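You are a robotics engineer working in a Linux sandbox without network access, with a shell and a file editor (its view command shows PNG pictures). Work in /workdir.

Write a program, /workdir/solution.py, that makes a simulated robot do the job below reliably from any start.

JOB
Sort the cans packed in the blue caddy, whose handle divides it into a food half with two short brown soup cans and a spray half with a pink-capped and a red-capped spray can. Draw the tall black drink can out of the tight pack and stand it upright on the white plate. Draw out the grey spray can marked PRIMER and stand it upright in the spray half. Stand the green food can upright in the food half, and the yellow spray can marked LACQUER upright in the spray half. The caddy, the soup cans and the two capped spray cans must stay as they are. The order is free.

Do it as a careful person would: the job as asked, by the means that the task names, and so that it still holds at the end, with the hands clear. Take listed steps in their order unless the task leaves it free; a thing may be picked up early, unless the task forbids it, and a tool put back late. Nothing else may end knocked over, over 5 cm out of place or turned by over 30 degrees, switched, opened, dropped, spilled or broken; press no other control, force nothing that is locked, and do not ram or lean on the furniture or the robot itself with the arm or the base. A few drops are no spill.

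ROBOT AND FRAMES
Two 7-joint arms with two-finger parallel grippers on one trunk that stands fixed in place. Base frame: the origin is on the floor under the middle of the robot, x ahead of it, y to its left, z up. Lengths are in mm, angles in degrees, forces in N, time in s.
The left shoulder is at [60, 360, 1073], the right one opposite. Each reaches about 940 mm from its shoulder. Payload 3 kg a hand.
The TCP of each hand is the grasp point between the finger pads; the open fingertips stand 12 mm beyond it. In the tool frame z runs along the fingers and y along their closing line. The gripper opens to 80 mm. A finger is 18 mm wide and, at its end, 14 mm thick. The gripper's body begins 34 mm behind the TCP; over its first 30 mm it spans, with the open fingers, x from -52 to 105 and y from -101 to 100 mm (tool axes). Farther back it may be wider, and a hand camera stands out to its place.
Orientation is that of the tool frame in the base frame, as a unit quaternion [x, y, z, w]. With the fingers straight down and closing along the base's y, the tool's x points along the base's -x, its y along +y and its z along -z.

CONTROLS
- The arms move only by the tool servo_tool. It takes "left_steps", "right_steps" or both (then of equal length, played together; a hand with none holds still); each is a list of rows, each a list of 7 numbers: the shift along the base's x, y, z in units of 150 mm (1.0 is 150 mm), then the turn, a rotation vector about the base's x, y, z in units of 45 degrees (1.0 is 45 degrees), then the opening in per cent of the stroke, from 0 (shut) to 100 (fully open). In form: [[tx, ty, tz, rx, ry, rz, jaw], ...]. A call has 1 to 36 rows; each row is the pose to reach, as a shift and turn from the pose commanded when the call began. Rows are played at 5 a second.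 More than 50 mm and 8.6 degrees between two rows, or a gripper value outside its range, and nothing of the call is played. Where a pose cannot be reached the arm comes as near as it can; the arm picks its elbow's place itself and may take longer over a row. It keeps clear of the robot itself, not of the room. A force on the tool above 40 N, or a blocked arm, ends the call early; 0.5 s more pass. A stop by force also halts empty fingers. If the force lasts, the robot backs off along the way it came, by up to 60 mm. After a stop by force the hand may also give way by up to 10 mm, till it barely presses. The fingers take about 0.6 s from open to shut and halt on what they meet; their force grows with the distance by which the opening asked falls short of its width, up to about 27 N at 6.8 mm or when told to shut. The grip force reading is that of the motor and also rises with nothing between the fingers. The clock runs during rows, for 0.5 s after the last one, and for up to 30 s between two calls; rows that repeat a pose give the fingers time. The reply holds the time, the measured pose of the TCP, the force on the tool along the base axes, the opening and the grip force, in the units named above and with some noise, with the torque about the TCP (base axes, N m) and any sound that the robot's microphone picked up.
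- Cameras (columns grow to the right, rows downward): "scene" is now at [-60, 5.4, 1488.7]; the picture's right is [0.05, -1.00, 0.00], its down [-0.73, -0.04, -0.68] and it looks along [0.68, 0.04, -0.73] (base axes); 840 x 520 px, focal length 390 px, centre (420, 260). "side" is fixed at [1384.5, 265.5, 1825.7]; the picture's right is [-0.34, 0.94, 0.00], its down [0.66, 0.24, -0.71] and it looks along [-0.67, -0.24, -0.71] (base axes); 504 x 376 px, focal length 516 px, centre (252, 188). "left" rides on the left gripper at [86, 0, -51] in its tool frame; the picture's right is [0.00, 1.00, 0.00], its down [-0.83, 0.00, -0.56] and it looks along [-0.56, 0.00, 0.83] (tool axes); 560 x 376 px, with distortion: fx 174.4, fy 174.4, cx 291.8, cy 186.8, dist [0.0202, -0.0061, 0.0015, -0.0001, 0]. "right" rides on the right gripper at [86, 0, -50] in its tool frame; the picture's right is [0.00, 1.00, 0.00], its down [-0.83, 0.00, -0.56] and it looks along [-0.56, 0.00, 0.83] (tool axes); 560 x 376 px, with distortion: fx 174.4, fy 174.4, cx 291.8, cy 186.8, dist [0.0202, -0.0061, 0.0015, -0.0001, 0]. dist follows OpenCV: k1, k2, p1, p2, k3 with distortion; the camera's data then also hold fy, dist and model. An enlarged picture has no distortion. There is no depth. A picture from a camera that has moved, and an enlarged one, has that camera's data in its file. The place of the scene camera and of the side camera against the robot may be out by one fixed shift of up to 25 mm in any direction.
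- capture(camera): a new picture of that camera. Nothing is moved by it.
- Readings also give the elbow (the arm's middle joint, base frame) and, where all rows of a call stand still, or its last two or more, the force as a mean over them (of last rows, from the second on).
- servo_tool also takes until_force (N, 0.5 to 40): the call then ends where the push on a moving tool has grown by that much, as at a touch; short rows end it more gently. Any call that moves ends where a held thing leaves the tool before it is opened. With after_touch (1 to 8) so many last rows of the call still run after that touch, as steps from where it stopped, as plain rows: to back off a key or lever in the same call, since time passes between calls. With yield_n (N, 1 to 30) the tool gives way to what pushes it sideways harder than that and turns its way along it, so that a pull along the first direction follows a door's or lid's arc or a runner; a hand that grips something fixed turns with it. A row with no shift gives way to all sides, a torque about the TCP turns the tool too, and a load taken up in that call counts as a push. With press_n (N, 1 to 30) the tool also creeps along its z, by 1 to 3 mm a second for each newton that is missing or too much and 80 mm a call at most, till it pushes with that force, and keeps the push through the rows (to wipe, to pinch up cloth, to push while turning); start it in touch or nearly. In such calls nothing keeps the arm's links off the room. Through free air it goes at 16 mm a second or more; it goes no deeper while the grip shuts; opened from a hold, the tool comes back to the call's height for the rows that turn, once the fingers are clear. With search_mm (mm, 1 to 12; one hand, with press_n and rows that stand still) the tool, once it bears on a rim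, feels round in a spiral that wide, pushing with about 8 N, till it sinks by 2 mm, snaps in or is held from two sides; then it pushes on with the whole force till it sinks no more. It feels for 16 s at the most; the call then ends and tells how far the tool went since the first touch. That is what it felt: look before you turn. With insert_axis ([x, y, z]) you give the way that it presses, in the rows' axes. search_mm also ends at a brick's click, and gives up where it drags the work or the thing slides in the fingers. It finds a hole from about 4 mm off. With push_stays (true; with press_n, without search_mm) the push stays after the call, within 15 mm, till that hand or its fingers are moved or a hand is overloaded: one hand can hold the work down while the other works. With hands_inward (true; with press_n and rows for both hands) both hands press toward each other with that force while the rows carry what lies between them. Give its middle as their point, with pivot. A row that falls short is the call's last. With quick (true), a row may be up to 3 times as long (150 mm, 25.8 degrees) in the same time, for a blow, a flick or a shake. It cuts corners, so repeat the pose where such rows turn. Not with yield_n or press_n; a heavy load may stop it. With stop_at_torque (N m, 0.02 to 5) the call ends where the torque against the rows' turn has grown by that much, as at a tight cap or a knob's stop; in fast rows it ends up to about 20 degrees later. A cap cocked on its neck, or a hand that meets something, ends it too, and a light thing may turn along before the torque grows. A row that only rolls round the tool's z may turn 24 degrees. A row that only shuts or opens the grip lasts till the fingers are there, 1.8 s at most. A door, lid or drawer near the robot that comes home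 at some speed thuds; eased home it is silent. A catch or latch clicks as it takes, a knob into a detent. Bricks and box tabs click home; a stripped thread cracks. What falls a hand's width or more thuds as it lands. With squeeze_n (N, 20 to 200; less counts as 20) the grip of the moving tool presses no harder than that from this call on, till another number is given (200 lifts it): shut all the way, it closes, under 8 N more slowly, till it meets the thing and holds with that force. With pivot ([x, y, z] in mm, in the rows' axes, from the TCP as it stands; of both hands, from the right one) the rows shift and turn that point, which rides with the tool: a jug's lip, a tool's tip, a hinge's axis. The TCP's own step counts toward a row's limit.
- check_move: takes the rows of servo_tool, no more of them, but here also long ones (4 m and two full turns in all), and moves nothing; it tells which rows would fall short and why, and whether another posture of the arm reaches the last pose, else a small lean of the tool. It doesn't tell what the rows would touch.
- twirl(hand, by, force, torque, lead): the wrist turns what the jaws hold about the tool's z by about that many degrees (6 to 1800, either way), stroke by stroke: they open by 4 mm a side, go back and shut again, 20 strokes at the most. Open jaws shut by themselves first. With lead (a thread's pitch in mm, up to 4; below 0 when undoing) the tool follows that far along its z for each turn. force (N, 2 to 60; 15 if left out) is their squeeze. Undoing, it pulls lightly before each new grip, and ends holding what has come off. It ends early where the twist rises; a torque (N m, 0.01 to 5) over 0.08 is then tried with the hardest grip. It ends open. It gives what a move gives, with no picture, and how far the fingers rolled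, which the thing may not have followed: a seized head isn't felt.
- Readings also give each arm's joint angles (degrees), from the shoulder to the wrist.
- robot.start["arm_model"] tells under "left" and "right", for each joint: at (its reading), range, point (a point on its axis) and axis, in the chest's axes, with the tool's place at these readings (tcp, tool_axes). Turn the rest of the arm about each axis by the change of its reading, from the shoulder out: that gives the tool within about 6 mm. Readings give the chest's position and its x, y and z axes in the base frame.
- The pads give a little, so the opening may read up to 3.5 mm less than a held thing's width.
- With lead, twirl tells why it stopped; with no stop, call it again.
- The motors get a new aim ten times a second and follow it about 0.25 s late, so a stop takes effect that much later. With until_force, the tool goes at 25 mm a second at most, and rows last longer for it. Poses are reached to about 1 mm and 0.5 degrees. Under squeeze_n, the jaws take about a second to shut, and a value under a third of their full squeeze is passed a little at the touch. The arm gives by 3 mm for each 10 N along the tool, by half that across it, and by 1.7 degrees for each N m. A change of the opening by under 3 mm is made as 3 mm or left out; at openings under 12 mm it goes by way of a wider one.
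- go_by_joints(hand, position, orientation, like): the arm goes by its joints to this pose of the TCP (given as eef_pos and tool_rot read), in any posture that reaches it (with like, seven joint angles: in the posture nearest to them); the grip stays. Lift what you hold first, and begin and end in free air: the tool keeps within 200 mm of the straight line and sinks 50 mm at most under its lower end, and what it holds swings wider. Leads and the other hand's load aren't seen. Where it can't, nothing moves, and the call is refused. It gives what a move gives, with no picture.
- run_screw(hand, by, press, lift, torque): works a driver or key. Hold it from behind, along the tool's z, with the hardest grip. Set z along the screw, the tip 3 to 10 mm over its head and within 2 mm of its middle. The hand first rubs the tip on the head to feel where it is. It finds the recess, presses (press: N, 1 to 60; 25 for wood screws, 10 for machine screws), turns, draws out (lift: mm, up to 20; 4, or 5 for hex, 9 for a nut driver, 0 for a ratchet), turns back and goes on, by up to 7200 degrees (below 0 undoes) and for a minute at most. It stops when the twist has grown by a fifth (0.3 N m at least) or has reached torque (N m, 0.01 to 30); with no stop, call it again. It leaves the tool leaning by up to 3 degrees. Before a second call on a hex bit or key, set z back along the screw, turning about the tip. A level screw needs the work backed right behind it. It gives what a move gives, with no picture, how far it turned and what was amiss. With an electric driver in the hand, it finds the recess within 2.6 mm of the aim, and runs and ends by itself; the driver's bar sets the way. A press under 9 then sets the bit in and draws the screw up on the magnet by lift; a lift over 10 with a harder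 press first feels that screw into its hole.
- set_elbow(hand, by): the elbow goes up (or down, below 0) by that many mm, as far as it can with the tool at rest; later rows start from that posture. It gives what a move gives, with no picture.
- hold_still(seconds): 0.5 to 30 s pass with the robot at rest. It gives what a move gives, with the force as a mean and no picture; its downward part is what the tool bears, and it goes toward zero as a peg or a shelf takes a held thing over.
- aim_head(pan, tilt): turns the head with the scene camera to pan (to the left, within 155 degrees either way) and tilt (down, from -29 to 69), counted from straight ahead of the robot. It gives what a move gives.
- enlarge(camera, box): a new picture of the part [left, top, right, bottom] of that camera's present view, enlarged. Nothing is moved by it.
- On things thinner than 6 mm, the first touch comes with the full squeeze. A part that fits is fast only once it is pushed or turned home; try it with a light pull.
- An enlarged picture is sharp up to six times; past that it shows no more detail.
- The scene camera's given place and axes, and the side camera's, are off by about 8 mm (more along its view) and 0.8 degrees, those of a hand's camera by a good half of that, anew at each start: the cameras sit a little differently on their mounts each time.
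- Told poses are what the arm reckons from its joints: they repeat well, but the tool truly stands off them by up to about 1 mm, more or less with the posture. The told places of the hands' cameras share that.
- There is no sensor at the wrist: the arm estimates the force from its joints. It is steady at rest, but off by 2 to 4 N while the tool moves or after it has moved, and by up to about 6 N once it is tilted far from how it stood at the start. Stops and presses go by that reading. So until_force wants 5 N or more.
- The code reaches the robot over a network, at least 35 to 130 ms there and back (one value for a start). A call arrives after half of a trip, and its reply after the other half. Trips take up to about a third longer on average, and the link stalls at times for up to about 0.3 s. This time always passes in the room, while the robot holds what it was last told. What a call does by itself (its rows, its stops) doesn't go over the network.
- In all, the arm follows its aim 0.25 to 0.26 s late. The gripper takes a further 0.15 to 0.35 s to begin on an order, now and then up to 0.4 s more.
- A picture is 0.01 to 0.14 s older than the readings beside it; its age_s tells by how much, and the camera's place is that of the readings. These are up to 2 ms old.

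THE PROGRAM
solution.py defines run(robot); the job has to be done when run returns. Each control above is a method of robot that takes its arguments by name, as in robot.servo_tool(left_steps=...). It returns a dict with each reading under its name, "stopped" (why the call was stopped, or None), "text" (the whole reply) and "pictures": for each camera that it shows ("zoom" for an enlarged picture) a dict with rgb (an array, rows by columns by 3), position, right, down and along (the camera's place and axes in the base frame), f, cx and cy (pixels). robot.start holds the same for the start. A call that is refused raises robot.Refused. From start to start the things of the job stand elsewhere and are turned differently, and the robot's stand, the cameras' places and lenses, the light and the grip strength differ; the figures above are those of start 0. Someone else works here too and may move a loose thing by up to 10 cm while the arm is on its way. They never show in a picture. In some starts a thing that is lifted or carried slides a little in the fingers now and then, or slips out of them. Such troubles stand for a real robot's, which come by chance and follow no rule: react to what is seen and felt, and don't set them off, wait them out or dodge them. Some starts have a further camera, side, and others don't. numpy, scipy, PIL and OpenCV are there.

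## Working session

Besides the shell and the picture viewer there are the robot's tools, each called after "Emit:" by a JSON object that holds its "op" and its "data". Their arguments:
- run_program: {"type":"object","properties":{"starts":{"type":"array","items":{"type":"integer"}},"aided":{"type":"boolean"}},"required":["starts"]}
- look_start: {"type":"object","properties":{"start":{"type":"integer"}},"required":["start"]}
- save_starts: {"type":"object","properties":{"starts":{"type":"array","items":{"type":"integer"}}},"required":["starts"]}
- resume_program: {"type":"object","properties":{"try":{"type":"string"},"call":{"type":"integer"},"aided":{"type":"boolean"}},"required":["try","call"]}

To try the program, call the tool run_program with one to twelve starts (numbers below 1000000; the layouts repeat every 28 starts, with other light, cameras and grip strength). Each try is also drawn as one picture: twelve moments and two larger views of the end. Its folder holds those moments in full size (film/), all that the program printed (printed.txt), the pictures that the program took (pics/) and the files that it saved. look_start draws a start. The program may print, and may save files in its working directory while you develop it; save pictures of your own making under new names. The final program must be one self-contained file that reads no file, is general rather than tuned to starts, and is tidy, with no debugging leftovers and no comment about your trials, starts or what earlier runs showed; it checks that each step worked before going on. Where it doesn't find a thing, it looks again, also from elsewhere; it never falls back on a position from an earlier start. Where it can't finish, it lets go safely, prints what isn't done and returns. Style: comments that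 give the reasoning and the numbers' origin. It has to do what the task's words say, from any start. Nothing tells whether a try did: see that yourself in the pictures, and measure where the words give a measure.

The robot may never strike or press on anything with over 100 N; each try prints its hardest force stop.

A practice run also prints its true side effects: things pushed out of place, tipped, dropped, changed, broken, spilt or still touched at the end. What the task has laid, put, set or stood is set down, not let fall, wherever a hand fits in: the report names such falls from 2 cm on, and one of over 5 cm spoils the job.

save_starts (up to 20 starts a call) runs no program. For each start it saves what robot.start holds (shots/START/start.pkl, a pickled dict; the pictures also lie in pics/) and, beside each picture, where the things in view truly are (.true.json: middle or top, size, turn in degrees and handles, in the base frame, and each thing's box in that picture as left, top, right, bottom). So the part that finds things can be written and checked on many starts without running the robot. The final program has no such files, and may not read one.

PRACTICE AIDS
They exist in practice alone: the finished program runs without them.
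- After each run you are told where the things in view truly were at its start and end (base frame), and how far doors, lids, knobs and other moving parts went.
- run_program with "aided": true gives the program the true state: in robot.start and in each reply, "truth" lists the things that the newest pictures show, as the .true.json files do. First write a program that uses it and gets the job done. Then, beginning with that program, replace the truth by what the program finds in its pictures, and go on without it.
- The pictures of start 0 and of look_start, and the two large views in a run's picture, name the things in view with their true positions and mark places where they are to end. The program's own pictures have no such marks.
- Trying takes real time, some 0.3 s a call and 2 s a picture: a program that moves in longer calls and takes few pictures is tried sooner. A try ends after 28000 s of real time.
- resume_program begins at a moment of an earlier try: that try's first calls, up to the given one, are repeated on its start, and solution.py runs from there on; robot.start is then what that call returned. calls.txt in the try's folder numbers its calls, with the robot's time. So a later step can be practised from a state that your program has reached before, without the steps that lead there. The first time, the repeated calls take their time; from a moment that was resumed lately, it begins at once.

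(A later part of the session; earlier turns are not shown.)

```bash
cd /workdir; sed -n 420,800p fin/main.py
```

```text
    brightness. Steps of the logarithm hardly change with the light."""
    heights = shape.profile[1, 1] + np.arange(-90, 11)
    table = grid([shape.radius], heights, [0], np.radians(span(36, 4)))
    points = Sight(view, foot[None]).circles(table)[0].reshape(len(heights), -1, 3)
    strip = cv2.GaussianBlur(np.log(view.sample(view.rgb, view.project(points)) + 20), (0, 0), 1)
    return unit(np.tanh(8 * np.diff(strip, axis=0)).ravel())


def align_on_fingers(views):
    """The true place and axes of a hand's camera in tool axes.

    The open fingers stand still in the pictures while the room moves, so the median
    over a few pictures leaves their edges alone.
    """
    view = views[0]
    tcp, tool = view.tool
    eye, axes = (view.eye - tcp) @ tool, tool.T @ view.axes
    slope = np.median([np.dstack([g.mean(-1) for g in v.slopes()]) for v in views], axis=0)
    slope /= np.linalg.norm(slope, axis=-1, keepdims=True) + 15
    edges = np.concatenate([FINGER_EDGES, FINGER_EDGES[:, ::-1] * [1, -1, 1]])
    points, directions = along_lines((edges - eye) @ axes, 6)

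    def score(errors, image):
        roll = about_z(errors[:, 3])
        pixels = view.pixels((points - errors[:, None, :3]) @ roll)
        run = unit(view.pixels((points + directions - errors[:, None, :3]) @ roll) - pixels)
        across = view.sample(image, pixels)
        return (across[..., 1] * run[..., 0] - across[..., 0] * run[..., 1]).mean(-1)

    # The mount is told to about 4 mm, less well along the view; the range is three times that.
    rough = cv2.GaussianBlur(slope, (0, 0), 1.5)
    start = best_of(lambda e: score(e, rough), grid(span(12, 1.5), span(12, 1.5), span(20, 2), [0]), 1)[0]
    error, _ = climb(lambda e: score(e, slope), start, (0.8, 0.8, 0.8, 0.4))
    return eye + axes @ error[:3], axes @ about_z(error[3])


def on_caddy(poses, points):
    """Points of the caddy's frame in the base frame, for each caddy pose (x, y, z, yaw)."""
    return points @ about_z(-poses[:, 3]) + poses[:, None, :3]


def find_caddy_roughly(views):
    """The pose, anywhere within the arms' reach, that is blue inside the rim and not outside."""
    def score(poses):
        on, off = on_caddy(poses, ON_CADDY), on_caddy(poses, OFF_CADDY)
        return (share([view.colour_at(on, 'blue') for view in views], 20 * len(views))
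                - share([view.colour_at(off, 'blue') for view in views], 1))

    everywhere = grid(range(400, 951, 20), range(-500, 501, 20), range(680, 1001, 30), (-25, 0, 25))
    fits = [climb(score, start, (10, 10, 15, 8), 3) for start in best_of(score, everywhere, 8)]
    return max(fits, key=lambda fit: fit[1])


def fit_caddy(views, near):
    """The pose at which the upper outlines of the rim and the handle lie on edges."""
    def score(poses, blur):
        points, directions = on_caddy(poses, BARS[0]), BARS[1] @ about_z(-poses[:, 3])
        readings = []
        for view in views:
            aside = unit(np.cross(directions, points - view.eye))
            readings.append(view.edges_at(points + aside * np.sign(aside[..., 2:]) * BAR_RADII, directions, blur))
        return share(readings, 32 * len(views))

    around = near + grid(span(16, 4), span(16, 4), span(20, 4), span(4, 2))
    fits = [climb(lambda p: score(p, 0), start, (1.5, 1.5, 1.5, 0.5))
            for start in best_of(lambda p: score(p, 1.5), around, 6)]
    return max(fits, key=lambda fit: fit[1])


# ---------------------------------------------------------------- what is known

# A thing in plain view has a likeness of 0.55 (a tin's lid on a pale worktop) to 1.1.
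# Clutter stays under LIKELY in a set of pictures. In a single one it may near SURE, but
# hardly at the very place where the thing was. The plate needs more, as any pale face
# earns the 0.4 for its colour.
LIKELY, SURE, PLATE_SEEN = 0.46, 0.6, 0.8
CADDY_SEEN = 0.35       # its outline scores about 0.6 in the right place and 0.2 elsewhere


class Scene:
    """The caddy's pose and the feet of the things, as last seen."""

    def __init__(self, caddy):
        self.caddy = caddy
        self.feet = {}
        self.seen = set()       # the things that stood upright at the latest look for them
        self.wall = -np.inf     # the caddy frame's y up to which the room is known to be free

    def move_caddy(self, pose):
        riding = {name: self.to_caddy(foot) for name, foot in self.feet.items() if self.inside(foot)}
        self.caddy = pose
        self.feet.update({name: self.to_base(foot) for name, foot in riding.items()})

    def to_base(self, points):
        return np.asarray(points) @ about_z(-self.caddy[3]) + self.caddy[:3]

    def to_caddy(self, points):
        return (points - self.caddy[:3]) @ about_z(self.caddy[3])

    def above(self, point, height):
        return np.array([*point[:2], self.caddy[2] + height])

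    def inside(self, points):
        return (abs(self.to_caddy(points)[..., :2]) < [RIM_X, RIM_Y]).all(-1)

    def standing(self, name, points):
        """The points brought down to what the thing would stand on there."""
        height = np.where(self.inside(points), FLOOR_Z, 0)
        if name != 'plate' and 'plate' in self.feet:
            height = np.where(apart(points, self.feet['plate']) < 60, PLATE_WELL, height)
        return np.concatenate([points[..., :2], self.caddy[2] + height[..., None]], -1)

    def room_for(self, name, feet):
        """The gap that the thing would keep to the other cans. Only the plate may lie under one."""
        gaps = [apart(feet, foot) - SHAPES[name].radius - SHAPES[other].radius
                for other, foot in self.feet.items() if other != name and 'plate' not in (name, other)]
        return np.min(gaps + [np.full(feet.shape[:-1], np.inf)], axis=0)

    def locate(self, name, views, places):
        """Search the pictures for a thing at those of the places that are free, and note it if seen."""
        feet = self.standing(name, places)
        feet = feet[self.room_for(name, feet) > -10]
        if len(feet) == 0:
            return False
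        foot, score = search(SHAPES[name], views, feet)
        backed = len(views) > 1 or (name in self.feet and apart(foot, self.feet[name]) < 10)
        if score < (PLATE_SEEN if name == 'plate' else LIKELY if backed else SURE):
            return False
        self.feet[name] = foot
        self.seen.add(name)
        return True

    def follow(self, name, views):
        """Search round the last place. Someone may move a loose thing by 100 mm; a can in
        the caddy gets only as far as a slip takes it, and has lookalikes close by."""
        reach = 45 if self.inside(self.feet[name]) else 120
        return self.locate(name, views, self.feet[name] + grid(span(reach, 3), span(reach, 3), [0]))

    def distance(self, points, skip):
        """Distance of points to the nearest obstacle other than the thing `skip`."""
        local = self.to_caddy(points)
        return np.minimum.reduce(
            [caddy_distance(local), local[..., 2], local[..., 1] - self.wall]
            + [SHAPES[name].distance(points - foot) for name, foot in self.feet.items() if name != skip])

    def clearance(self, name, grip, yaw):
        """How near the open hand comes to anything else on its way in to a can."""
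        hand = np.vstack([BODY, *sum(finger_cuts(grip.opening), [])])
        poses = [grip.pose(self.feet[name], yaw, back) for back in (0, 20, 40, 60)]
        tcp, axes = poses[-1]
        wrist = self.to_caddy(tcp - WRIST * axes[:, 2])[1] - WRIST_RADIUS - self.wall
        return min(wrist, self.distance(np.array([hand @ axes.T + tcp for tcp, axes in poses]), name).min())

    def route(self, name, start, goal):
        """The lowest of the straight and the two square ways for a can: its corner and its height.

        The foot keeps 25 mm over everything, which allows for a slide in the fingers.
        """
        a, b = self.to_caddy(start), self.to_caddy(goal)
        base = np.vstack([circle(SHAPES[name].radius * part, 0) for part in (0.5, 1)])
        routes = []
        for corner in self.to_base([(a + b) / 2, (a[0], b[1], 0), (b[0], a[1], 0)]):
            way = np.vstack([np.linspace(start, corner, 25), np.linspace(corner, goal, 25)])
            swept = (way * [1, 1, 0])[:, None] + base
            routes += [(corner, height) for height in range(50, 260, 10)
                       if self.distance(swept + (self.caddy[2] + height - 17) * UP, name).min() >= 8][:1]
        if not routes:
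            raise Impasse(f'there is no clear way for the {name}')
        return min(routes, key=lambda route: route[1])


# ---------------------------------------------------------------- the arms

class Link:
    """The robot, and its latest readings."""

    def __init__(self, robot):
        self.robot, self.readings = robot, robot.start

    def call(self, control, **arguments):
        try:
            reply = getattr(self.robot, control)(**arguments)
        except self.robot.Refused as refusal:
            raise Trouble(f'{control} was refused: {refusal}') from refusal
        if 'left_eef_pos' in reply:
            self.readings = reply
        return reply


class Arm:
    """One arm with its gripper and camera. A pose is (TCP, tool axes as columns)."""

    def __init__(self, link, side):
        self.link, self.side = link, side
        self.opening = 80       # as asked; it goes with every row
        self.camera = None      # its place and axes in tool axes
        self.load = None

    @property
    def pose(self):
        readings = self.link.readings
        return (np.array(readings[f'{self.side}_eef_pos']),
                Rotation.from_quat(readings[f'{self.side}_tool_rot']).as_matrix())

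    @property
    def width(self):
        return self.link.readings[f'{self.side}_gripper_width']

    @property
    def joints(self):
        return np.array(self.link.readings[f'{self.side}_joint angles'])

    def _way_to(self, pose):
        tcp, axes = self.pose
        return pose[0] - tcp, Rotation.from_matrix(pose[1] @ axes.T).as_rotvec(degrees=True)

    def _steps(self, ways):
        rows = [[*(shift / 150).tolist(), *(turn / 45).tolist(), self.opening / 0.8] for shift, turn in ways]
        return {f'{self.side}_steps': rows}

    def _play(self, ways, **options):
        """Play rows. Tells whether the touch that was asked for ended them; any other stop is trouble."""
        stopped = self.link.call('servo_tool', **self._steps(ways), **options)['stopped']
        if not stopped:
            return False
        if 'as was asked' in stopped:
            return True
        if self.load and 'left the tool' in stopped:
            self.load.lost = True
        raise Trouble(stopped)

    def _travel(self, pose, step, **options):
        """Go straight, at most `step` mm and 8 degrees a row, in as many calls as that takes."""
        def rows_needed(shift, turn):
            return int(max(np.linalg.norm(shift) / step, np.linalg.norm(turn) / 8)) + 1

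        for _ in range(rows_needed(*self._way_to(pose)) // 35 + 1):
            shift, turn = self._way_to(pose)
            count = rows_needed(shift, turn)
            parts = np.arange(1, min(count, 36) + 1) / count
            if self._play([(shift * part, turn * part) for part in parts], **options):
                return True
        return False

    def move(self, pose, step=45, within=3):
        """Go to a pose and check the arrival; `within` is in mm and in degrees."""
        for _ in range(2):
            self._travel(pose, step)
            if max(map(np.linalg.norm, self._way_to(pose))) <= within:
                return
        raise Trouble(f'the {self.side} arm fell short of a pose')

    def feel(self, pose, force):
        """Creep towards a pose, at 20 mm a second, and tell whether the hand met something."""
        return self._travel(pose, 4, until_force=force)

    def set_opening(self, opening):
        self.opening = opening
        self._play([(np.zeros(3), np.zeros(3))] * 4)

    def reaches(self, poses):
        ways = [self._way_to(pose) for pose in poses]
        return 'fall short' not in self.link.call('check_move', **self._steps(ways))['text']

    def roll_elbow(self, low, high):
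        """Bring the upper arm's roll into a range, against the shoulder's turn; the tool stays.

        The joints go straight, so it is done in steps: in one of 30 degrees the tool sags by 4 mm.
        """
        for _ in range(8):
            readings, joints = self.link.readings, self.joints
            if low <= joints[2] <= high:
                return
            step = np.copysign(30, joints[2] - high) * np.array([1, 0, -1, 0, 0, 0, 0])
            self.link.call('go_by_joints', hand=self.side, position=readings[f'{self.side}_eef_pos'],
                           orientation=readings[f'{self.side}_tool_rot'], like=(joints + step).tolist())

    def look(self):
        view = View(self.link.call('capture', camera=self.side)['pictures'][self.side], self.pose)
        if self.camera:
            view.mount(*self.camera, self.width)
        return view

    def align(self, views):
        """Find the camera's true mount from its first pictures, and correct these."""
        self.camera = align_on_fingers(views)
        for view in views:
            view.mount(*self.camera, self.width)


class Load:
    """A can in the fingers."""

    def __init__(self, arm, name, grip, yaw):
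        self.arm, self.name, self.grip, self.yaw = arm, name, grip, yaw
        self.slide = 0          # how far it has sunk in the fingers
        self.lost = False
        self.trail = []         # the poses that lead back to where it stood
        self.label = label_print(SHAPES[name], arm.look(), self.foot)

    @property
    def foot(self):
        tcp, axes = self.arm.pose
        return tcp + self.grip.beyond * axes[:, 2] - (self.grip.height + self.slide) * UP

    @property
    def firm(self):
        """Whether the pads are on its full width; they give by about 1 mm."""
        return abs(self.arm.width + 0.7 - 2 * SHAPES[self.name].radius) < 2

    def pose(self, foot):
        return self.grip.pose(foot + self.slide * UP, self.yaw)

    def measure_slide(self):
        """Compare the label with how it lay in the picture when the fingers closed."""
        view, foot = self.arm.look(), self.foot + self.slide * UP
        slides = np.arange(-3, 29)
        matches = [label_print(SHAPES[self.name], view, foot - s * UP) @ self.label for s in slides]
        self.slide = max(0, slides[np.argmax(matches)])

    def carry_to(self, foot, yaw, step=25):
        self.trail.append(self.arm.pose)
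        self.yaw = yaw
        self.arm.move(self.pose(foot), step)


# ---------------------------------------------------------------- the job

FREE = 300      # over the worktop: at this height the hand clears the tallest can by 40 mm
RIGHT_SHOULDER = (60, -360)
HIGH = 1250     # over the floor: above the height at which the hands start
PARKS = {'left': (320, 360, HIGH), 'right': (320, -360, HIGH)}      # just in front of the shoulders
# Where each hand surveys from: (x, y, z) in the caddy's frame, yaw and pitch. The left
# one sees into the caddy, the right one the worktop beside it. The first place of
# each is also its gate between the work and its park, well clear of the pillar.
TOURS = {'left': [((-40, 60, 360), 0, 90), ((-20, 0, 340), -70, 90), ((-60, -120, 340), -30, 80), ((40, -20, 330), 0, 90)],
         'right': [((-100, -290, 360), 0, 85), ((-20, -300, 340), -60, 90), ((0, -250, 330), 0, 90), ((-20, -220, 340), 80, 90)]}
# At the spray half's free end, 5 mm from the far wall and 12 mm from the end wall: only
# there does the hand's body get past the handle's slope.
END_SLOT = (FLOOR_X - 37.5, 44 - FLOOR_Y, FLOOR_Z)
GOALS = {'lacquer': 'in the spray half', 'primer': 'in the spray half',
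         'drink can': 'on the plate', 'green can': 'in the food half'}
# Ranges of the upper arm's roll. The turn into the end slot swings the elbow out, and the
# forearm into the pillar, unless it begins UPRIGHT; TUCKED at the grip leads to that.
# Only from NEUTRAL does the arm fold back to its park without the shoulder spinning round.
TUCKED, UPRIGHT, NEUTRAL = (-50, -10), (-50, 10), (-15, 20)
ATTEMPTS = 8


class Job:
    def __init__(self, robot):
        self.link = Link(robot)
        self.left, self.right = Arm(self.link, 'left'), Arm(self.link, 'right')
        self.busy = None        # the arm that is out of its park
        self.scene = None

    # -------- free air

    def station(self, place, yaw, pitch):
        return self.scene.to_base(place), tool_axes(yaw + self.scene.caddy[3], pitch)

    def withdraw(self):
        """Rise to the free height. Straight up is always clear; once over the cans, the hand
        also turns back to where the arm has the most reach."""
        tcp, axes = self.busy.pose
        yaw, pitch = np.degrees([np.arctan2(-axes[0, 1], axes[1, 1]), np.arcsin(min(1, -axes[2, 2]))])
        height = tcp[2] - self.scene.caddy[2]
        if height < 230:
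            self.busy.move((self.scene.above(tcp, 235), axes), step=18, within=10)
        if height < FREE - 15:
            self.busy.move((self.scene.above(tcp, FREE), tool_axes(min(yaw, 50), min(pitch, 70))), 30, within=15)

    def park(self):
        if self.busy:
            self.withdraw()
            self.busy.move(self.station(*TOURS[self.busy.side][0]), within=30)
            self.busy.roll_elbow(*NEUTRAL)
            self.busy.move((np.array(PARKS[self.busy.side]), tool_axes(0, 90)), within=30)
            self.busy = None

    def use(self, arm):
```

```bash
cd /workdir; sed -n 800,1200p fin/main.py
```

```text
    def use(self, arm):
        """One arm works at a time, as both need the same air."""
        if arm is not self.busy:
            self.park()
            self.busy = arm
            arm.move(self.station(*TOURS[arm.side][0]), within=30)
        self.withdraw()

    # -------- looking

    def find_caddy(self):
        """The first pictures only tell where to look. The left hand looks there from high
        up, on its own side, and goes no lower till the caddy's outline fits."""
        guess, _ = find_caddy_roughly([View(picture) for picture in self.link.readings['pictures'].values()])
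        for arm in (self.left, self.right):
            (x, y, _), (park_x, park_y, _) = arm.pose[0], PARKS[arm.side]
            for place in ((x, y), (park_x, y), (park_x, park_y)):       # up, back and aside
                arm.move((np.array([*place, HIGH]), tool_axes(0, 90)), within=50)
        for back in (0, 60, 120):
            self.scene = Scene(np.array([*np.clip(guess[:2], (500, 50), (620, 400)), HIGH - 360, 0]))
            views = self.tour(self.left, back)
            guess, score = fit_caddy(views, find_caddy_roughly(views)[0])
            if score > CADDY_SEEN:
                self.scene.caddy = guess
                return
        raise Trouble('the caddy is not in sight')

    def tour(self, arm, back=0):
        self.use(arm)
        views = []
        for place, yaw, pitch in TOURS[arm.side]:
            arm.move(self.station(np.add(place, (-back, 0, 0)), yaw, pitch), within=30)
            views.append(arm.look())
        if not arm.camera:
            arm.align(views)
        return views

    def survey(self):
        """Find the caddy and all things afresh: round their last places, else anywhere."""
        scene = self.scene
        scene.seen.clear()
        left, right = self.tour(self.left), self.tour(self.right)
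        fits = [fit_caddy(left + right, near) for near in (scene.caddy, find_caddy_roughly(left)[0])]
        pose, score = max(fits, key=lambda fit: fit[1])
        if score < CADDY_SEEN:
            raise Trouble('the caddy does not fit its model')
        scene.move_caddy(pose)
        places = scene.to_base(grid(span(240, 4), span(640, 4), [0]))
        for name in PACKED + LOOSE:
            if name in scene.feet:
                scene.follow(name, left if scene.inside(scene.feet[name]) else right)
            else:
                packed = name in PACKED
                scene.locate(name, left if packed else right, places[scene.inside(places) == packed])
        for arm, back in ((self.right, 60), (self.left, 60), (self.right, 120)):
            missing = [name for name in PACKED + LOOSE if name not in scene.seen]
            views = self.tour(arm, back) if missing else []
            for name in missing:
                scene.locate(name, views, places)
        if any(name not in scene.feet for name in PACKED):
            raise Trouble('not all cans in the caddy are in sight')
        # A pillar stands beyond the plate, so the hands keep to the span of the things seen.
        scene.wall = min([scene.to_caddy(foot)[1] - SHAPES[name].radius for name, foot in scene.feet.items()] + [-490])

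    def seek(self, name, grip, yaw):
        """Look afresh for a can from just short of its place, and if need be from elsewhere.
        On the open worktop its neighbour may have been moved, too."""
        arm, scene = self.busy, self.scene
        for heading, behind in ((yaw, grip.behind), (yaw / 2, grip.behind + 50), (0, 20)):
            axes = tool_axes(heading, 70)
            arm.move((scene.above(scene.feet[name] - behind * unit(axes[:, 2] * [1, 1, 0]), FREE), axes), within=20)
            views = [arm.look()]
            if scene.follow(name, views):
                for other in scene.seen.intersection(GOALS) - {name}:
                    if not scene.inside(np.array([scene.feet[name], scene.feet[other]])).any():
                        scene.follow(other, views)
                return
        raise Trouble(f'the {name} is not seen standing')

    def at_goal(self, name):
        scene = self.scene
        if scene is None or name not in scene.seen:
            return False
        foot = scene.feet[name]
        if name == 'drink can':
            return 'plate' in scene.seen and apart(foot, scene.feet['plate']) < 30
        like = scene.feet['soup can' if name == 'green can' else 'red cap']
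        return scene.inside(foot) and scene.to_caddy(foot)[0] * scene.to_caddy(like)[0] > 0

    # -------- taking and setting down

    def choose_yaw(self, name, grip, yaws, preferred):
        """The reachable heading with the most room, up to 15 mm; of equals, the most convenient."""
        rooms = {yaw: self.scene.clearance(name, grip, yaw) for yaw in yaws}
        ranked = sorted(rooms, key=lambda yaw: 0.02 * abs(yaw - preferred) - min(rooms[yaw], 15))
        foot = self.scene.feet[name]
        for yaw in ranked[:24]:
            # The model is good to about 2 mm, and a brush that slight moves nothing.
            if rooms[yaw] > -2 and self.busy.reaches([grip.pose(foot, yaw, 60), grip.pose(foot, yaw)]):
                return yaw
        raise Impasse(f'there is no clear grip on the {name}')

    def confirm(self, name, planned):
        if not self.scene.follow(name, [self.busy.look()]) or apart(self.scene.feet[name], planned) > 8:
            raise Trouble(f'the {name} is no longer where it was')

    def take(self, arm, name, grip, yaws, preferred):
        """Close the fingers on a can, checking at each stage that it still stands where it did."""
        scene = self.scene
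        self.use(arm)
        arm.opening = grip.opening
        self.seek(name, grip, preferred)
        yaw = self.choose_yaw(name, grip, yaws, preferred)
        planned = scene.feet[name]
        before = grip.pose(planned, yaw, 60)
        arm.move((scene.above(before[0], FREE), tool_axes(yaw, min(grip.pitch, 70))), step=35, within=10)
        if grip is SPRAY_GRIP and arm.joints[1] > -10:
            arm.roll_elbow(*TUCKED)
        self.confirm(name, planned)
        arm.move(before, step=35, within=10)
        self.confirm(name, planned)
        arm.move(grip.pose(scene.feet[name], yaw, 45), step=15)
        if arm.feel(grip.pose(scene.feet[name], yaw), 6):
            raise Trouble(f'the hand met something on its way to the {name}')
        arm.move(grip.pose(scene.feet[name], yaw), step=4, within=1.5)
        arm.set_opening(0)
        arm.load = Load(arm, name, grip, yaw)
        if not arm.load.firm:
            raise Trouble(f'the fingers closed to {arm.width:.0f} mm, which is not the {name}')
        return arm.load

    def lift(self, load):
        """Try the grip over the first 20 mm, where a slip does no harm."""
        load.arm.move(load.pose(load.foot + 20 * UP), step=7)
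        load.measure_slide()
        if not load.firm or load.slide > 6:
            raise Trouble(f'the {load.name} slid in the fingers')

    def haul(self, load, goal, yaw):
        """Carry a can straight up, as far as it needs, and over to above its goal."""
        scene = self.scene
        corner, height = scene.route(load.name, load.foot, goal)
        if load.foot[2] < scene.caddy[2] + height - 3:
            load.carry_to(scene.above(load.foot, height), load.yaw)
            load.measure_slide()
        load.carry_to(scene.above(corner, height), load.yaw)
        load.carry_to(scene.above(goal, height), yaw)

    def feel_down(self, load):
        """Lower a can till it stands, and tell how far its foot is then over the ground.

        The force estimate wanders by a few newtons, so an early touch is tried again.
        """
        ground = self.scene.standing(load.name, load.foot)
        gap = np.inf
        for _ in range(4):
            before = gap
            tcp, axes = load.arm.pose
            touched = load.arm.feel((tcp - (load.foot[2] - ground[2] + 8) * UP, axes), 5)
            gap = load.foot[2] - ground[2]
            if not touched or gap < 3 or before - gap < 2:
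                break
        return gap

    def set_down(self, load):
        """Stand a can on the ground under it, and let go only if the touch came at that height."""
        ground = self.scene.standing(load.name, load.foot)
        if load.foot[2] > ground[2] + 30:
            load.carry_to(ground + 25 * UP, load.yaw, step=20)
        gap = self.feel_down(load)
        if gap > 5:
            load.measure_slide()
            gap = load.foot[2] - ground[2]
        if gap > 5:
            raise Trouble(f'the {load.name} met something {gap:.0f} mm over the ground')
        self.release(load)
        self.seek(load.name, load.grip, min(load.yaw, 50))

    def release(self, load):
        self.scene.feet[load.name] = self.scene.standing(load.name, load.foot)
        self.scene.seen.discard(load.name)
        load.arm.load = None
        load.arm.set_opening(load.grip.release)
        self.withdraw()

    def let_go(self):
        """After trouble: take a held can back the way it came, stand it down and get clear."""
        load = self.busy and self.busy.load
        if load:
            with suppress(Trouble):
                for pose in reversed(load.trail):
                    if not load.lost:
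                        load.arm.move(pose, step=20, within=10)
            with suppress(Trouble):
                if not load.lost and load.arm.width > 20:
                    self.feel_down(load)
            self.release(load)
        elif self.busy:
            self.withdraw()

    # -------- the four cans

    def need_room(self, name, foot):
        if self.scene.room_for(name, foot) < 4:
            raise Impasse(f'there is no room for the {name}')

    def shift_along(self, name):
        """Move a spray can from the end slot up to the capped cans, pinched from above.

        The pinch is slight, so the can is lifted by only 10 mm and moved in short
        stretches: should it slip, it is not dragged far enough to tip.
        """
        scene = self.scene
        capped = min(scene.to_caddy(scene.feet[cap])[1] for cap in ('red cap', 'pink cap'))
        # The capped can's radius, half the opening at release, a finger and 3 mm to spare.
        goal = scene.to_base((END_SLOT[0] - 3, capped - (33 + 36 + 13 + 3), FLOOR_Z))
        self.need_room(name, goal)
        load = self.take(self.left, name, PINCH, [0], 0)
        for foot in np.linspace(scene.feet[name], goal, 5):
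            self.left.move(load.pose(foot + 10 * UP), step=7)
            if not load.firm:
                raise Trouble(f'the {name} slipped out of the pinch')
        self.set_down(load)

    def stow_spray_can(self, name):
        scene = self.scene
        slot = scene.to_base(END_SLOT)
        other = 'lacquer' if name == 'primer' else 'primer'
        if other in scene.feet and apart(scene.feet[other], slot) < 70:
            self.shift_along(other)
        self.need_room(name, slot)
        ahead, aside = scene.feet[name][:2] - RIGHT_SHOULDER
        load = self.take(self.right, name, SPRAY_GRIP, range(-30, 91, 2), np.degrees(np.arctan2(aside, ahead)))
        self.lift(load)
        # The hand has to end along the half, but the arm reaches that heading only low down.
        self.haul(load, slot, scene.caddy[3] + 50)
        self.right.roll_elbow(*UPRIGHT)
        load.carry_to(slot + 135 * UP, load.yaw)
        load.carry_to(slot + 60 * UP, scene.caddy[3] + 92, step=15)
        self.set_down(load)

    def serve_drink(self, name):
        scene = self.scene
        if 'plate' not in scene.seen:
            raise Impasse('the plate was not found')
        load = self.take(self.right, name, DRINK_GRIP, range(-20, 61, 2), 25)
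        self.lift(load)
        # From 180 mm short of the plate, the camera sees all of it beside the can.
        self.haul(load, np.array([load.foot[0], scene.feet['plate'][1] + 180, load.foot[2]]), 0)
        if not scene.follow('plate', [self.right.look()]):
            raise Trouble('the plate is out of sight')
        # Turned by -35 degrees, the hand is narrower towards the pillar than the plate is.
        self.haul(load, scene.feet['plate'], -35)
        self.set_down(load)

    def stow_food_can(self, name):
        scene = self.scene
        middle = scene.to_caddy((scene.feet['soup can'] + scene.feet['other soup can']) / 2)
        # 4 mm out from the middle of the half, which gives the hand more room at the handle.
        slot = scene.to_base((np.copysign(63, middle[0]), middle[1], FLOOR_Z))
        self.need_room(name, slot)
        load = self.take(self.left, name, FOOD_GRIP, range(-100, 61, 4), -40)
        self.lift(load)
        self.haul(load, slot, scene.caddy[3])
        self.set_down(load)

    def sort(self, name, step):
        """Do a step till its can is seen standing at its goal. An impasse gets a second look."""
        for attempt in range(ATTEMPTS):
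            if name not in self.scene.seen or self.at_goal(name):
                return
            try:
                step(name)
            except Trouble as trouble:
                print(f'{name}: {trouble}')
                if attempt and isinstance(trouble, Impasse) and not (self.busy and self.busy.load):
                    return
                self.let_go()
                self.survey()

    def work(self):
        self.find_caddy()
        self.survey()
        for _ in range(2):      # the second round is for what the closing survey finds amiss
            self.sort('lacquer', self.stow_spray_can)
            self.sort('primer', self.stow_spray_can)
            self.sort('drink can', self.serve_drink)
            self.sort('green can', self.stow_food_can)
            self.survey()
            if all(map(self.at_goal, GOALS)):
                return


def run(robot):
    job = Job(robot)
    try:
        job.work()
    except Trouble as trouble:
        print(f'Stopped: {trouble}')
    with suppress(Trouble):
        job.let_go()
        job.park()
    for name, goal in GOALS.items():
        print(f'The {name} stands {goal}.' if job.at_goal(name) else f'Not done: the {name} does not stand {goal}.')
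```

```bash
cd /workdir/fin; cat debug.py; echo ------; cat lg.py; echo ------; cat t_cad.py; echo ------; cat ov.py; echo -----; cat ../dev2/h15.py; ls /workdir; ls /workdir/runs 2>/dev/null
```

```text
# ======== development hooks ========
import pickle as _pk, time as _tm
_LOG=[]; _J=[]
def _t(): return _J[0].link.readings['time_s']
_search=search
def search(shape,views,feet):
    f,s=_search(shape,views,feet); far=feet[apart(feet,f)>25]; far=far[::1+len(far)//4000]
    s2=_search(shape,views,far)[1] if len(far) else 0
    _LOG.append(('search',[n for n in SHAPES if SHAPES[n] is shape][0],[v.no for v in views],f,s,s2,_t())); return f,s
_look=Arm.look
def _look2(self):
    v=_look(self); v.no=sum(l[0]=='view' for l in _LOG)
    d={k:(x if k!='rgb' else x.astype(np.uint8)) for k,x in v.__dict__.items() if k not in('maps','open')}
    _LOG.append(('view',self.side,d,self.width,self.camera,_t())); return v
Arm.look=_look2
def _wrap(cls,name,what):
    f=getattr(cls,name)
    def g(self,*a,**k):
        r=f(self,*a,**k); _LOG.append((name,what(self,r,*a),_t())); return r
    setattr(cls,name,g)
_wrap(Load,'measure_slide',lambda s,r:(s.name,int(s.slide),s.arm.width))
_wrap(Job,'feel_down',lambda s,r,l:(l.name,round(float(r),1)))
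_wrap(Job,'choose_yaw',lambda s,r,n,g,*a:(n,r,round(float(s.scene.clearance(n,g,r)),1)))
_wrap(Job,'take',lambda s,r,arm,n,*a:(n,arm.width,s.link.readings[arm.side+'_finger_force']))
_wrap(Scene,'route',lambda s,r,n,*a:(n,r[1]))
_wrap(Job,'find_caddy',lambda s,r:s.scene.caddy.round(1))
_wrap(Job,'survey',lambda s,r:s.scene.caddy.round(2))
_call=Link.call
def _call2(self,control,**a):
    if len(_LOG)>2500 or self.readings['time_s']>900: raise RuntimeError('budget')
    try: r=_call(self,control,**a)
    except Trouble as e: _LOG.append(('refused',str(e),_t())); raise
    _LOG.append(('call',control,{k:v for k,v in r.items() if k not in('pictures','text','truth')} if control!='check_move' else r['text'],_t())); return r
Link.call=_call2
_init=Job.__init__
def _init2(self,robot): _init(self,robot); _J.append(self)
Job.__init__=_init2
_run=run
def run(robot):
    try: _run(robot)
    finally: _pk.dump(_LOG,open('log.pkl','wb'))
------
import pickle,sys,numpy as np
from scipy.spatial.transform import Rotation as Rot
np.set_printoptions(suppress=True,linewidth=200)
def load(run): return pickle.load(open(f'/workdir/runs/{run}/log.pkl','rb'))
def show(run,t0=0,t1=1e9,calls=False):
    L=load(run); C=np.zeros(3); last={}
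    for l in L:
        if l[0]=='survey': C=l[1][:3]
    for l in L:
        t=l[-1]
        if l[0]=='call' and l[1]!='check_move' and 'left_eef_pos' in l[2]:
            r=l[2]; side=max(('left','right'),key=lambda s:np.abs(np.r_[r[s+'_joint angles'],r[s+'_gripper_width']]-last.get(s,0)).sum())
            for s in('left','right'): last[s]=np.r_[r[s+'_joint angles'],r[s+'_gripper_width']]
        if not t0<=t<=t1: continue
        if l[0]=='search': print(f'{t:.0f} see {l[1][:5]} v{l[2][0]} {(l[3]-C)[:2].round(1)} {l[4]:.2f}/{l[5]:.2f}')
        elif l[0]=='view': pass
        elif l[0]=='call':
            r=l[2]
            if l[1]=='check_move':
                if 'short' in r: print('   check',r[:150])
            elif 'left_eef_pos' in r and(calls or(r['stopped'] and 'as was asked' not in r['stopped'])):
                R=Rot.from_quat(r[side+'_tool_rot']).as_matrix()
                print(f'{t:.0f} {l[1][:5]} {side[0]} {(r[side+"_eef_pos"]-C).round().astype(int)} y{np.degrees(np.arctan2(-R[0,1],R[1,1])):.0f} p{np.degrees(np.arcsin(min(1,-R[2,2]))):.0f} w{r[side+"_gripper_width"]:.0f} q{np.round(r[side+"_joint angles"]).astype(int)} el{np.round(r[side+"_elbow"]).astype(int)} {(r["stopped"] or "")[17:70]}')
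        else: print(f'{t:.0f}',*l[:-1])
if __name__=='__main__': show(sys.argv[1],*map(float,sys.argv[2:]))
------
import main as M, numpy as np, pickle, sys
from lg import load
np.set_printoptions(suppress=True,linewidth=200,precision=2)
def views(run):
    out=[]
    for l in load(run):
        if l[0]=='view':
            v=M.View.__new__(M.View); v.__dict__.update(l[2]); v.rgb=v.rgb.astype(np.float32); v.maps={}; v.open=np.ones(v.rgb.shape[:2],np.float32); v.side=l[1]; v.w=l[3]; v.cam=l[4]; v.t=l[-1]; out.append(v)
    cams={v.side:v.cam for v in out if v.cam}
    for v in out:
        if v.side in cams: v.mount(*cams[v.side],v.w)
    return out
def cscore(views,poses,blur=0):
        points, directions = M.on_caddy(poses, M.BARS[0]), M.BARS[1] @ M.about_z(-poses[:, 3])
        readings = []
        for view in views:
            aside = M.unit(np.cross(directions, points - view.eye))
            readings.append(view.edges_at(points + aside * np.sign(aside[..., 2:]) * M.BAR_RADII, directions, blur))
        return M.share(readings, 32 * len(views))
if __name__=='__main__':
  V=views('012_start69'); C=np.array([620,240.12,839.88,-.06])
  for v in V[:31]:
    near=C+M.grid(M.span(2,1),M.span(2,1),[0],[0]); G=M.grid(M.span(60,3),M.span(60,3),[0],[0]); far=C+G[np.abs(G[:,:2]).max(1)>8]
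    s=cscore([v],far)
    print(v.no,v.side,round(v.t),(v.tool[0]-C[:3]).round(),cscore([v],near).max().round(2),s.max().round(2),(far[s.argmax()]-C)[:2])
------
from t_cad import *
import cv2
from PIL import Image
def draw(v,items,scale=2,box=None):
    im=cv2.resize((v.rgb*(.6+.4*v.open[...,None])).astype(np.uint8),None,fx=scale,fy=scale,interpolation=cv2.INTER_CUBIC)
    for name,f,col in items:
        p,d,faces=M.Sight(v,np.array(f,float)[None]).outline(M.SHAPES[name])
        for u in v.project(p)[0][faces[0]]: cv2.circle(im,tuple(((u+.5)*scale).astype(int).tolist()),1,col,-1)
    return im if box is None else im[box[1]*scale:box[3]*scale,box[0]*scale:box[2]*scale]
if __name__=='__main__':
    V=views('013_start97'); C=np.array([622.06,239.31,838.38])
    a=draw(V[26],[('primer',[561,204,843.3],(0,255,0)),('primer',C+[-50,-31.1,4],(255,0,0))],3,(170,40,400,330))
    b=draw(V[14],[('lacquer',[727,5,839.3],(0,255,0)),('lacquer',C+[109.3,-233.8,0],(255,0,0))],3,(170,40,400,330))
    Image.fromarray(np.hstack([a,b])).save('../v/o.png')
    for side in('left','right'):
        v=[v for v in V if v.side==side and v.cam][0]; print(side,v.cam[0],v.cam[1].T)
-----
from h2 import *
H=dict(lacquer=(152,5),primer=(152,5),drink=(143,4),green=(92,3))
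def face(view,shape,foot):
    top=shape.profile[1,1]
    table=grid([shape.radius],np.arange(top-100,top+1,1),[0],np.radians(span(36,4)))
    points=Pose(view,foot[None],UP).circles(table)[0].reshape(101,-1,3)
    strip=np.log(view.sample(view.rgb,view.project(points))+20)
    steps=np.diff(cv2.GaussianBlur(strip,(0,0),1),axis=0)
    return unit(np.tanh(steps*8).ravel())
for run in('006_start0','008_start5','008_start13'):
    L=load(run); c=cad(L)
    for l in L[12:]:
        n,k=l['tag'].split('_')[0],l['tag'].split('_')[-1]
        if k not in('at','held','over','low','way') or n not in H: continue
        h,a=H[n]; R=l['R']; f=l['p']+a*R[:,2]-h*UP
        if k=='at': ref=face(l['v'],SHAPES[n],f); ref2=face(l['v'],SHAPES[n],f+12*UP); continue
        G=np.arange(-20,26); o=''
        for r in(ref,ref2):
            s=np.array([face(l['v'],SHAPES[n],f-g*UP)@r for g in G]); b=G[s.argmax()]; m=abs(G-b)>4
            o+=f'{b} {s.max():.2f}/{s[m].max():.2f} | '
        print(run[-3:],l['tag'],o)
dev
dev2
fin
mont.py
pics
runs
shots
solution.py
start0
summ.py
v
003_start9
004_start9
005_start9
006_start0
007_start3
008_start13
008_start19
008_start5
009_start19
010_start19
011_start41
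011_start47
012_start69
012_start75
013_start103
013_start89
013_start97
```

```bash
cd /workdir/fin; cat mock.py
```

```text
import main as M, numpy as np, pickle, sys
from scipy.spatial.transform import Rotation as Rot
st=pickle.load(open('../shots/0/start.pkl','rb'))
sys.path.insert(0,'../dev')
import sw, t_sw3, arm3
from ik import Model
MOD={k:Model(k) for k in('left','right')}
class Robot:
    class Refused(Exception): pass
    def __init__(s,C=(670,190),lac=(24,-256),gre=(-70,-250),pla=(-59,-438),faults={}):
        s.C=np.array([*C,839.3]); s.faults=faults; s.n=0; s.t=0
        s.T={n:s.C+q for n,q in {'lacquer':(*lac,0),'green can':(*gre,0),'plate':(*pla,0),'primer':(-59,-36,4),'drink can':(-58,36,4),'soup can':(-59,-113,4),'other soup can':(-58,113,4),'red cap':(59,49,4),'pink cap':(52,116,4)}.items()}
        s.A={k:dict(p=np.array(st[k+'_eef_pos']),R=Rot.from_quat(st[k+'_tool_rot']).as_matrix(),w=80,held=None,q=np.array(st[k+'_joint angles'])) for k in('left','right')}
        s.start=s.reply(); s.start['pictures']=st['pictures']; s.stat={}; s.tag=''; s.minc=1e9; s.grabs=0
    def reply(s,stop=None):
        r=dict(stopped=stop,text='',time_s=s.t)
        for k,a in s.A.items(): r.update({k+'_eef_pos':list(a['p']),k+'_tool_rot':list(Rot.from_matrix(a['R']).as_quat()),k+'_gripper_width':a['w'],k+'_finger_force':0,k+'_joint angles':list(a['q'])})
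        return r
    def ground(s,f):
        q=f-s.C
        return 839.3+(4 if abs(q[0])<130 and abs(q[1])<180 else 6 if M.apart(f,s.T['plate'])<60 else 0)
    def servo_tool(s,left_steps=None,right_steps=None,until_force=None):
        s.n+=1; k='left' if left_steps else 'right'; rows=np.array(left_steps or right_steps); a=s.A[k]; p0,R0=a['p'].copy(),a['R'].copy()
        assert len(rows)<=36 and s.n<1500; d=np.diff(np.vstack([np.zeros(7),rows]),axis=0); s.t+=.6+.2*len(rows)
        assert np.linalg.norm(d[:,:3],axis=1).max()*150<50 and np.linalg.norm(d[:,3:6],axis=1).max()*45<8.6
        for r in rows:
            a['p']=p0+r[:3]*150; a['R']=Rot.from_rotvec(r[3:6]*45,degrees=True).as_matrix()@R0; w=r[6]*.8
            a['q'],e=MOD[k].ik(a['p'],a['R'],a['q'],12); d=s.stat.setdefault(s.tag,dict(gap=999,e=0,q4=999,q1=0,q3=0,J=0)); q=a['q']
            if k=='right': d['gap']=min(d['gap'],arm3.dist(q,s.C)[0]); d['q1']=max(d['q1'],abs(q[0])); d['q3']=max(d['q3'],abs(q[2]))
            d['e']=max(d['e'],e); d['q4']=min(d['q4'],q[3])
            if a['held'] and w>60: n=a['held']; assert s.T[n][2]-s.ground(s.T[n])<3,'drop'; a['held']=None
            if not a['held']:
                a['w']=w
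                if w==0:
                    for n,f in s.T.items():
                        if M.apart(f,a['p'])<10 and a['p'][2]-f[2]<175: a['held']=n; a['rel']=a['R'].T@(f-a['p']); a['w']=2*M.SHAPES[n].radius-.7; s.grabs+=1; a['up']=0; a['R0']=a['R']
            n=a['held']
            if n:
                f=a['p']+a['R']@a['rel']; g=s.ground(f); fault=s.faults.get(s.grabs)
                if fault and f[2]-g>fault[1]:
                    s.faults.pop(s.grabs)
                    if fault[0]=='out': a['held']=None; a['w']=0; s.T[n]=np.array([*f[:2],g]); return s.reply('the held thing left the tool')
                    if fault[0]=='block': return s.reply('the arm was blocked')
                    a['rel']=a['rel']-a['R'].T@M.UP*fault[0]; f=a['p']+a['R']@a['rel']
                if f[2]<g-.5:
                    if until_force: a['p'][2]+=g-f[2]; s.T[n]=np.array([*f[:2],g]); return s.reply('changed by as much as was asked')
                    a['rel']=a['rel']+a['R'].T@M.UP*(g-f[2]); f[2]=g
                s.T[n]=f
            sc=M.Scene(np.r_[s.C,0]); sc.feet=s.T; sc.wall=-550 if a['p'][0]>s.C[0]-200 else -1e9
            hand=np.vstack([M.BODY,*sum(M.finger_cuts(max(a['w'],50)),[])])@a['R'].T+a['p']
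            c=sc.distance(hand,n).min()
            if n: c=min(c,sc.distance(M.circle(M.SHAPES[n].radius,8)+s.T[n]+[0,0,20*(n=='drink can')],n).min())
            if c<2.5 and c<s.minc-.2: s.minc=c; print('   tight',round(c,1),k,n,(a['p']-s.C).round(),a['w'])
        s.minc=1e9
        return s.reply()
    def check_move(s,**k): return dict(text='ok')
    def set_elbow(s,**k): s.t+=1.5; return s.reply()
    def go_by_joints(s,hand,position,orientation,like): s.A[hand]['q']=t_sw3.nearest(s.A[hand]['q'],np.array(like)); s.stat[s.tag]['J']+=1+9*bool(s.A[hand]['held']); return s.reply()
    def capture(s,camera):
        s.n+=1; f=s.faults.pop(('look',sum(1 for _ in s.__dict__.setdefault('looks',[]))),None); s.looks.append(1)
        if f: s.T[f[0]]=s.T[f[0]]+f[1]
        return dict(pictures={camera:st['pictures'][camera]})
def go(**k):
    R=Robot(**k)
    def search(shape,views,feet):
        for n,f in R.T.items():
            if M.SHAPES[n] is shape and M.apart(feet,f).min()<5: return f.copy(),1
        return feet[0],.3
    M.search=search; M.find_caddy_roughly=lambda v:(np.r_[R.C,0],1); M.fit_caddy=lambda v,n:(np.r_[R.C,0],1)
    M.align_on_fingers=lambda v:(np.array([86,0,-50]),np.array([[0,1,0],[-.83,0,-.56],[-.56,0,.83]]).T)
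    def ms(l): l.slide=max(0,l.slide+l.foot[2]-R.T[l.name][2])
    M.Load.measure_slide=ms
    if not hasattr(M,'_sort'): M._sort=M.Job.sort
    def srt(j,n,st_): R.tag=n[:2]; M._sort(j,n,st_); R.tag=''
    M.Job.sort=srt
    M.run(R); print(' | '.join(k+' '+' '.join(f'{a}={b:.0f}' for a,b in d.items()) for k,d in R.stat.items())); print(R.n,'calls',round(R.t),'s',{n[:3]:(f-R.C).round().tolist() for n,f in R.T.items() if n in M.GOALS})
if __name__=='__main__':
    if len(sys.argv)>1:
        for i in map(int,sys.argv[1:]):
            C,L,G,P=t_sw3.layout(i); C=np.round(C[:2]/10)*10; print('==',i,C,L[:2]-C,G[:2]-C,P[:2]-C); go(C=C,lac=L[:2]-C,gre=G[:2]-C,pla=P[:2]-C)
        sys.exit()
    go()
    go(lac=(-104,-355),gre=(-34,-236),pla=(59,-433),faults={1:('out',10),2:(17,10),3:(12,100),4:('out',5),7:('block',200),('look',12):('lacquer',[60,60,0])})
```

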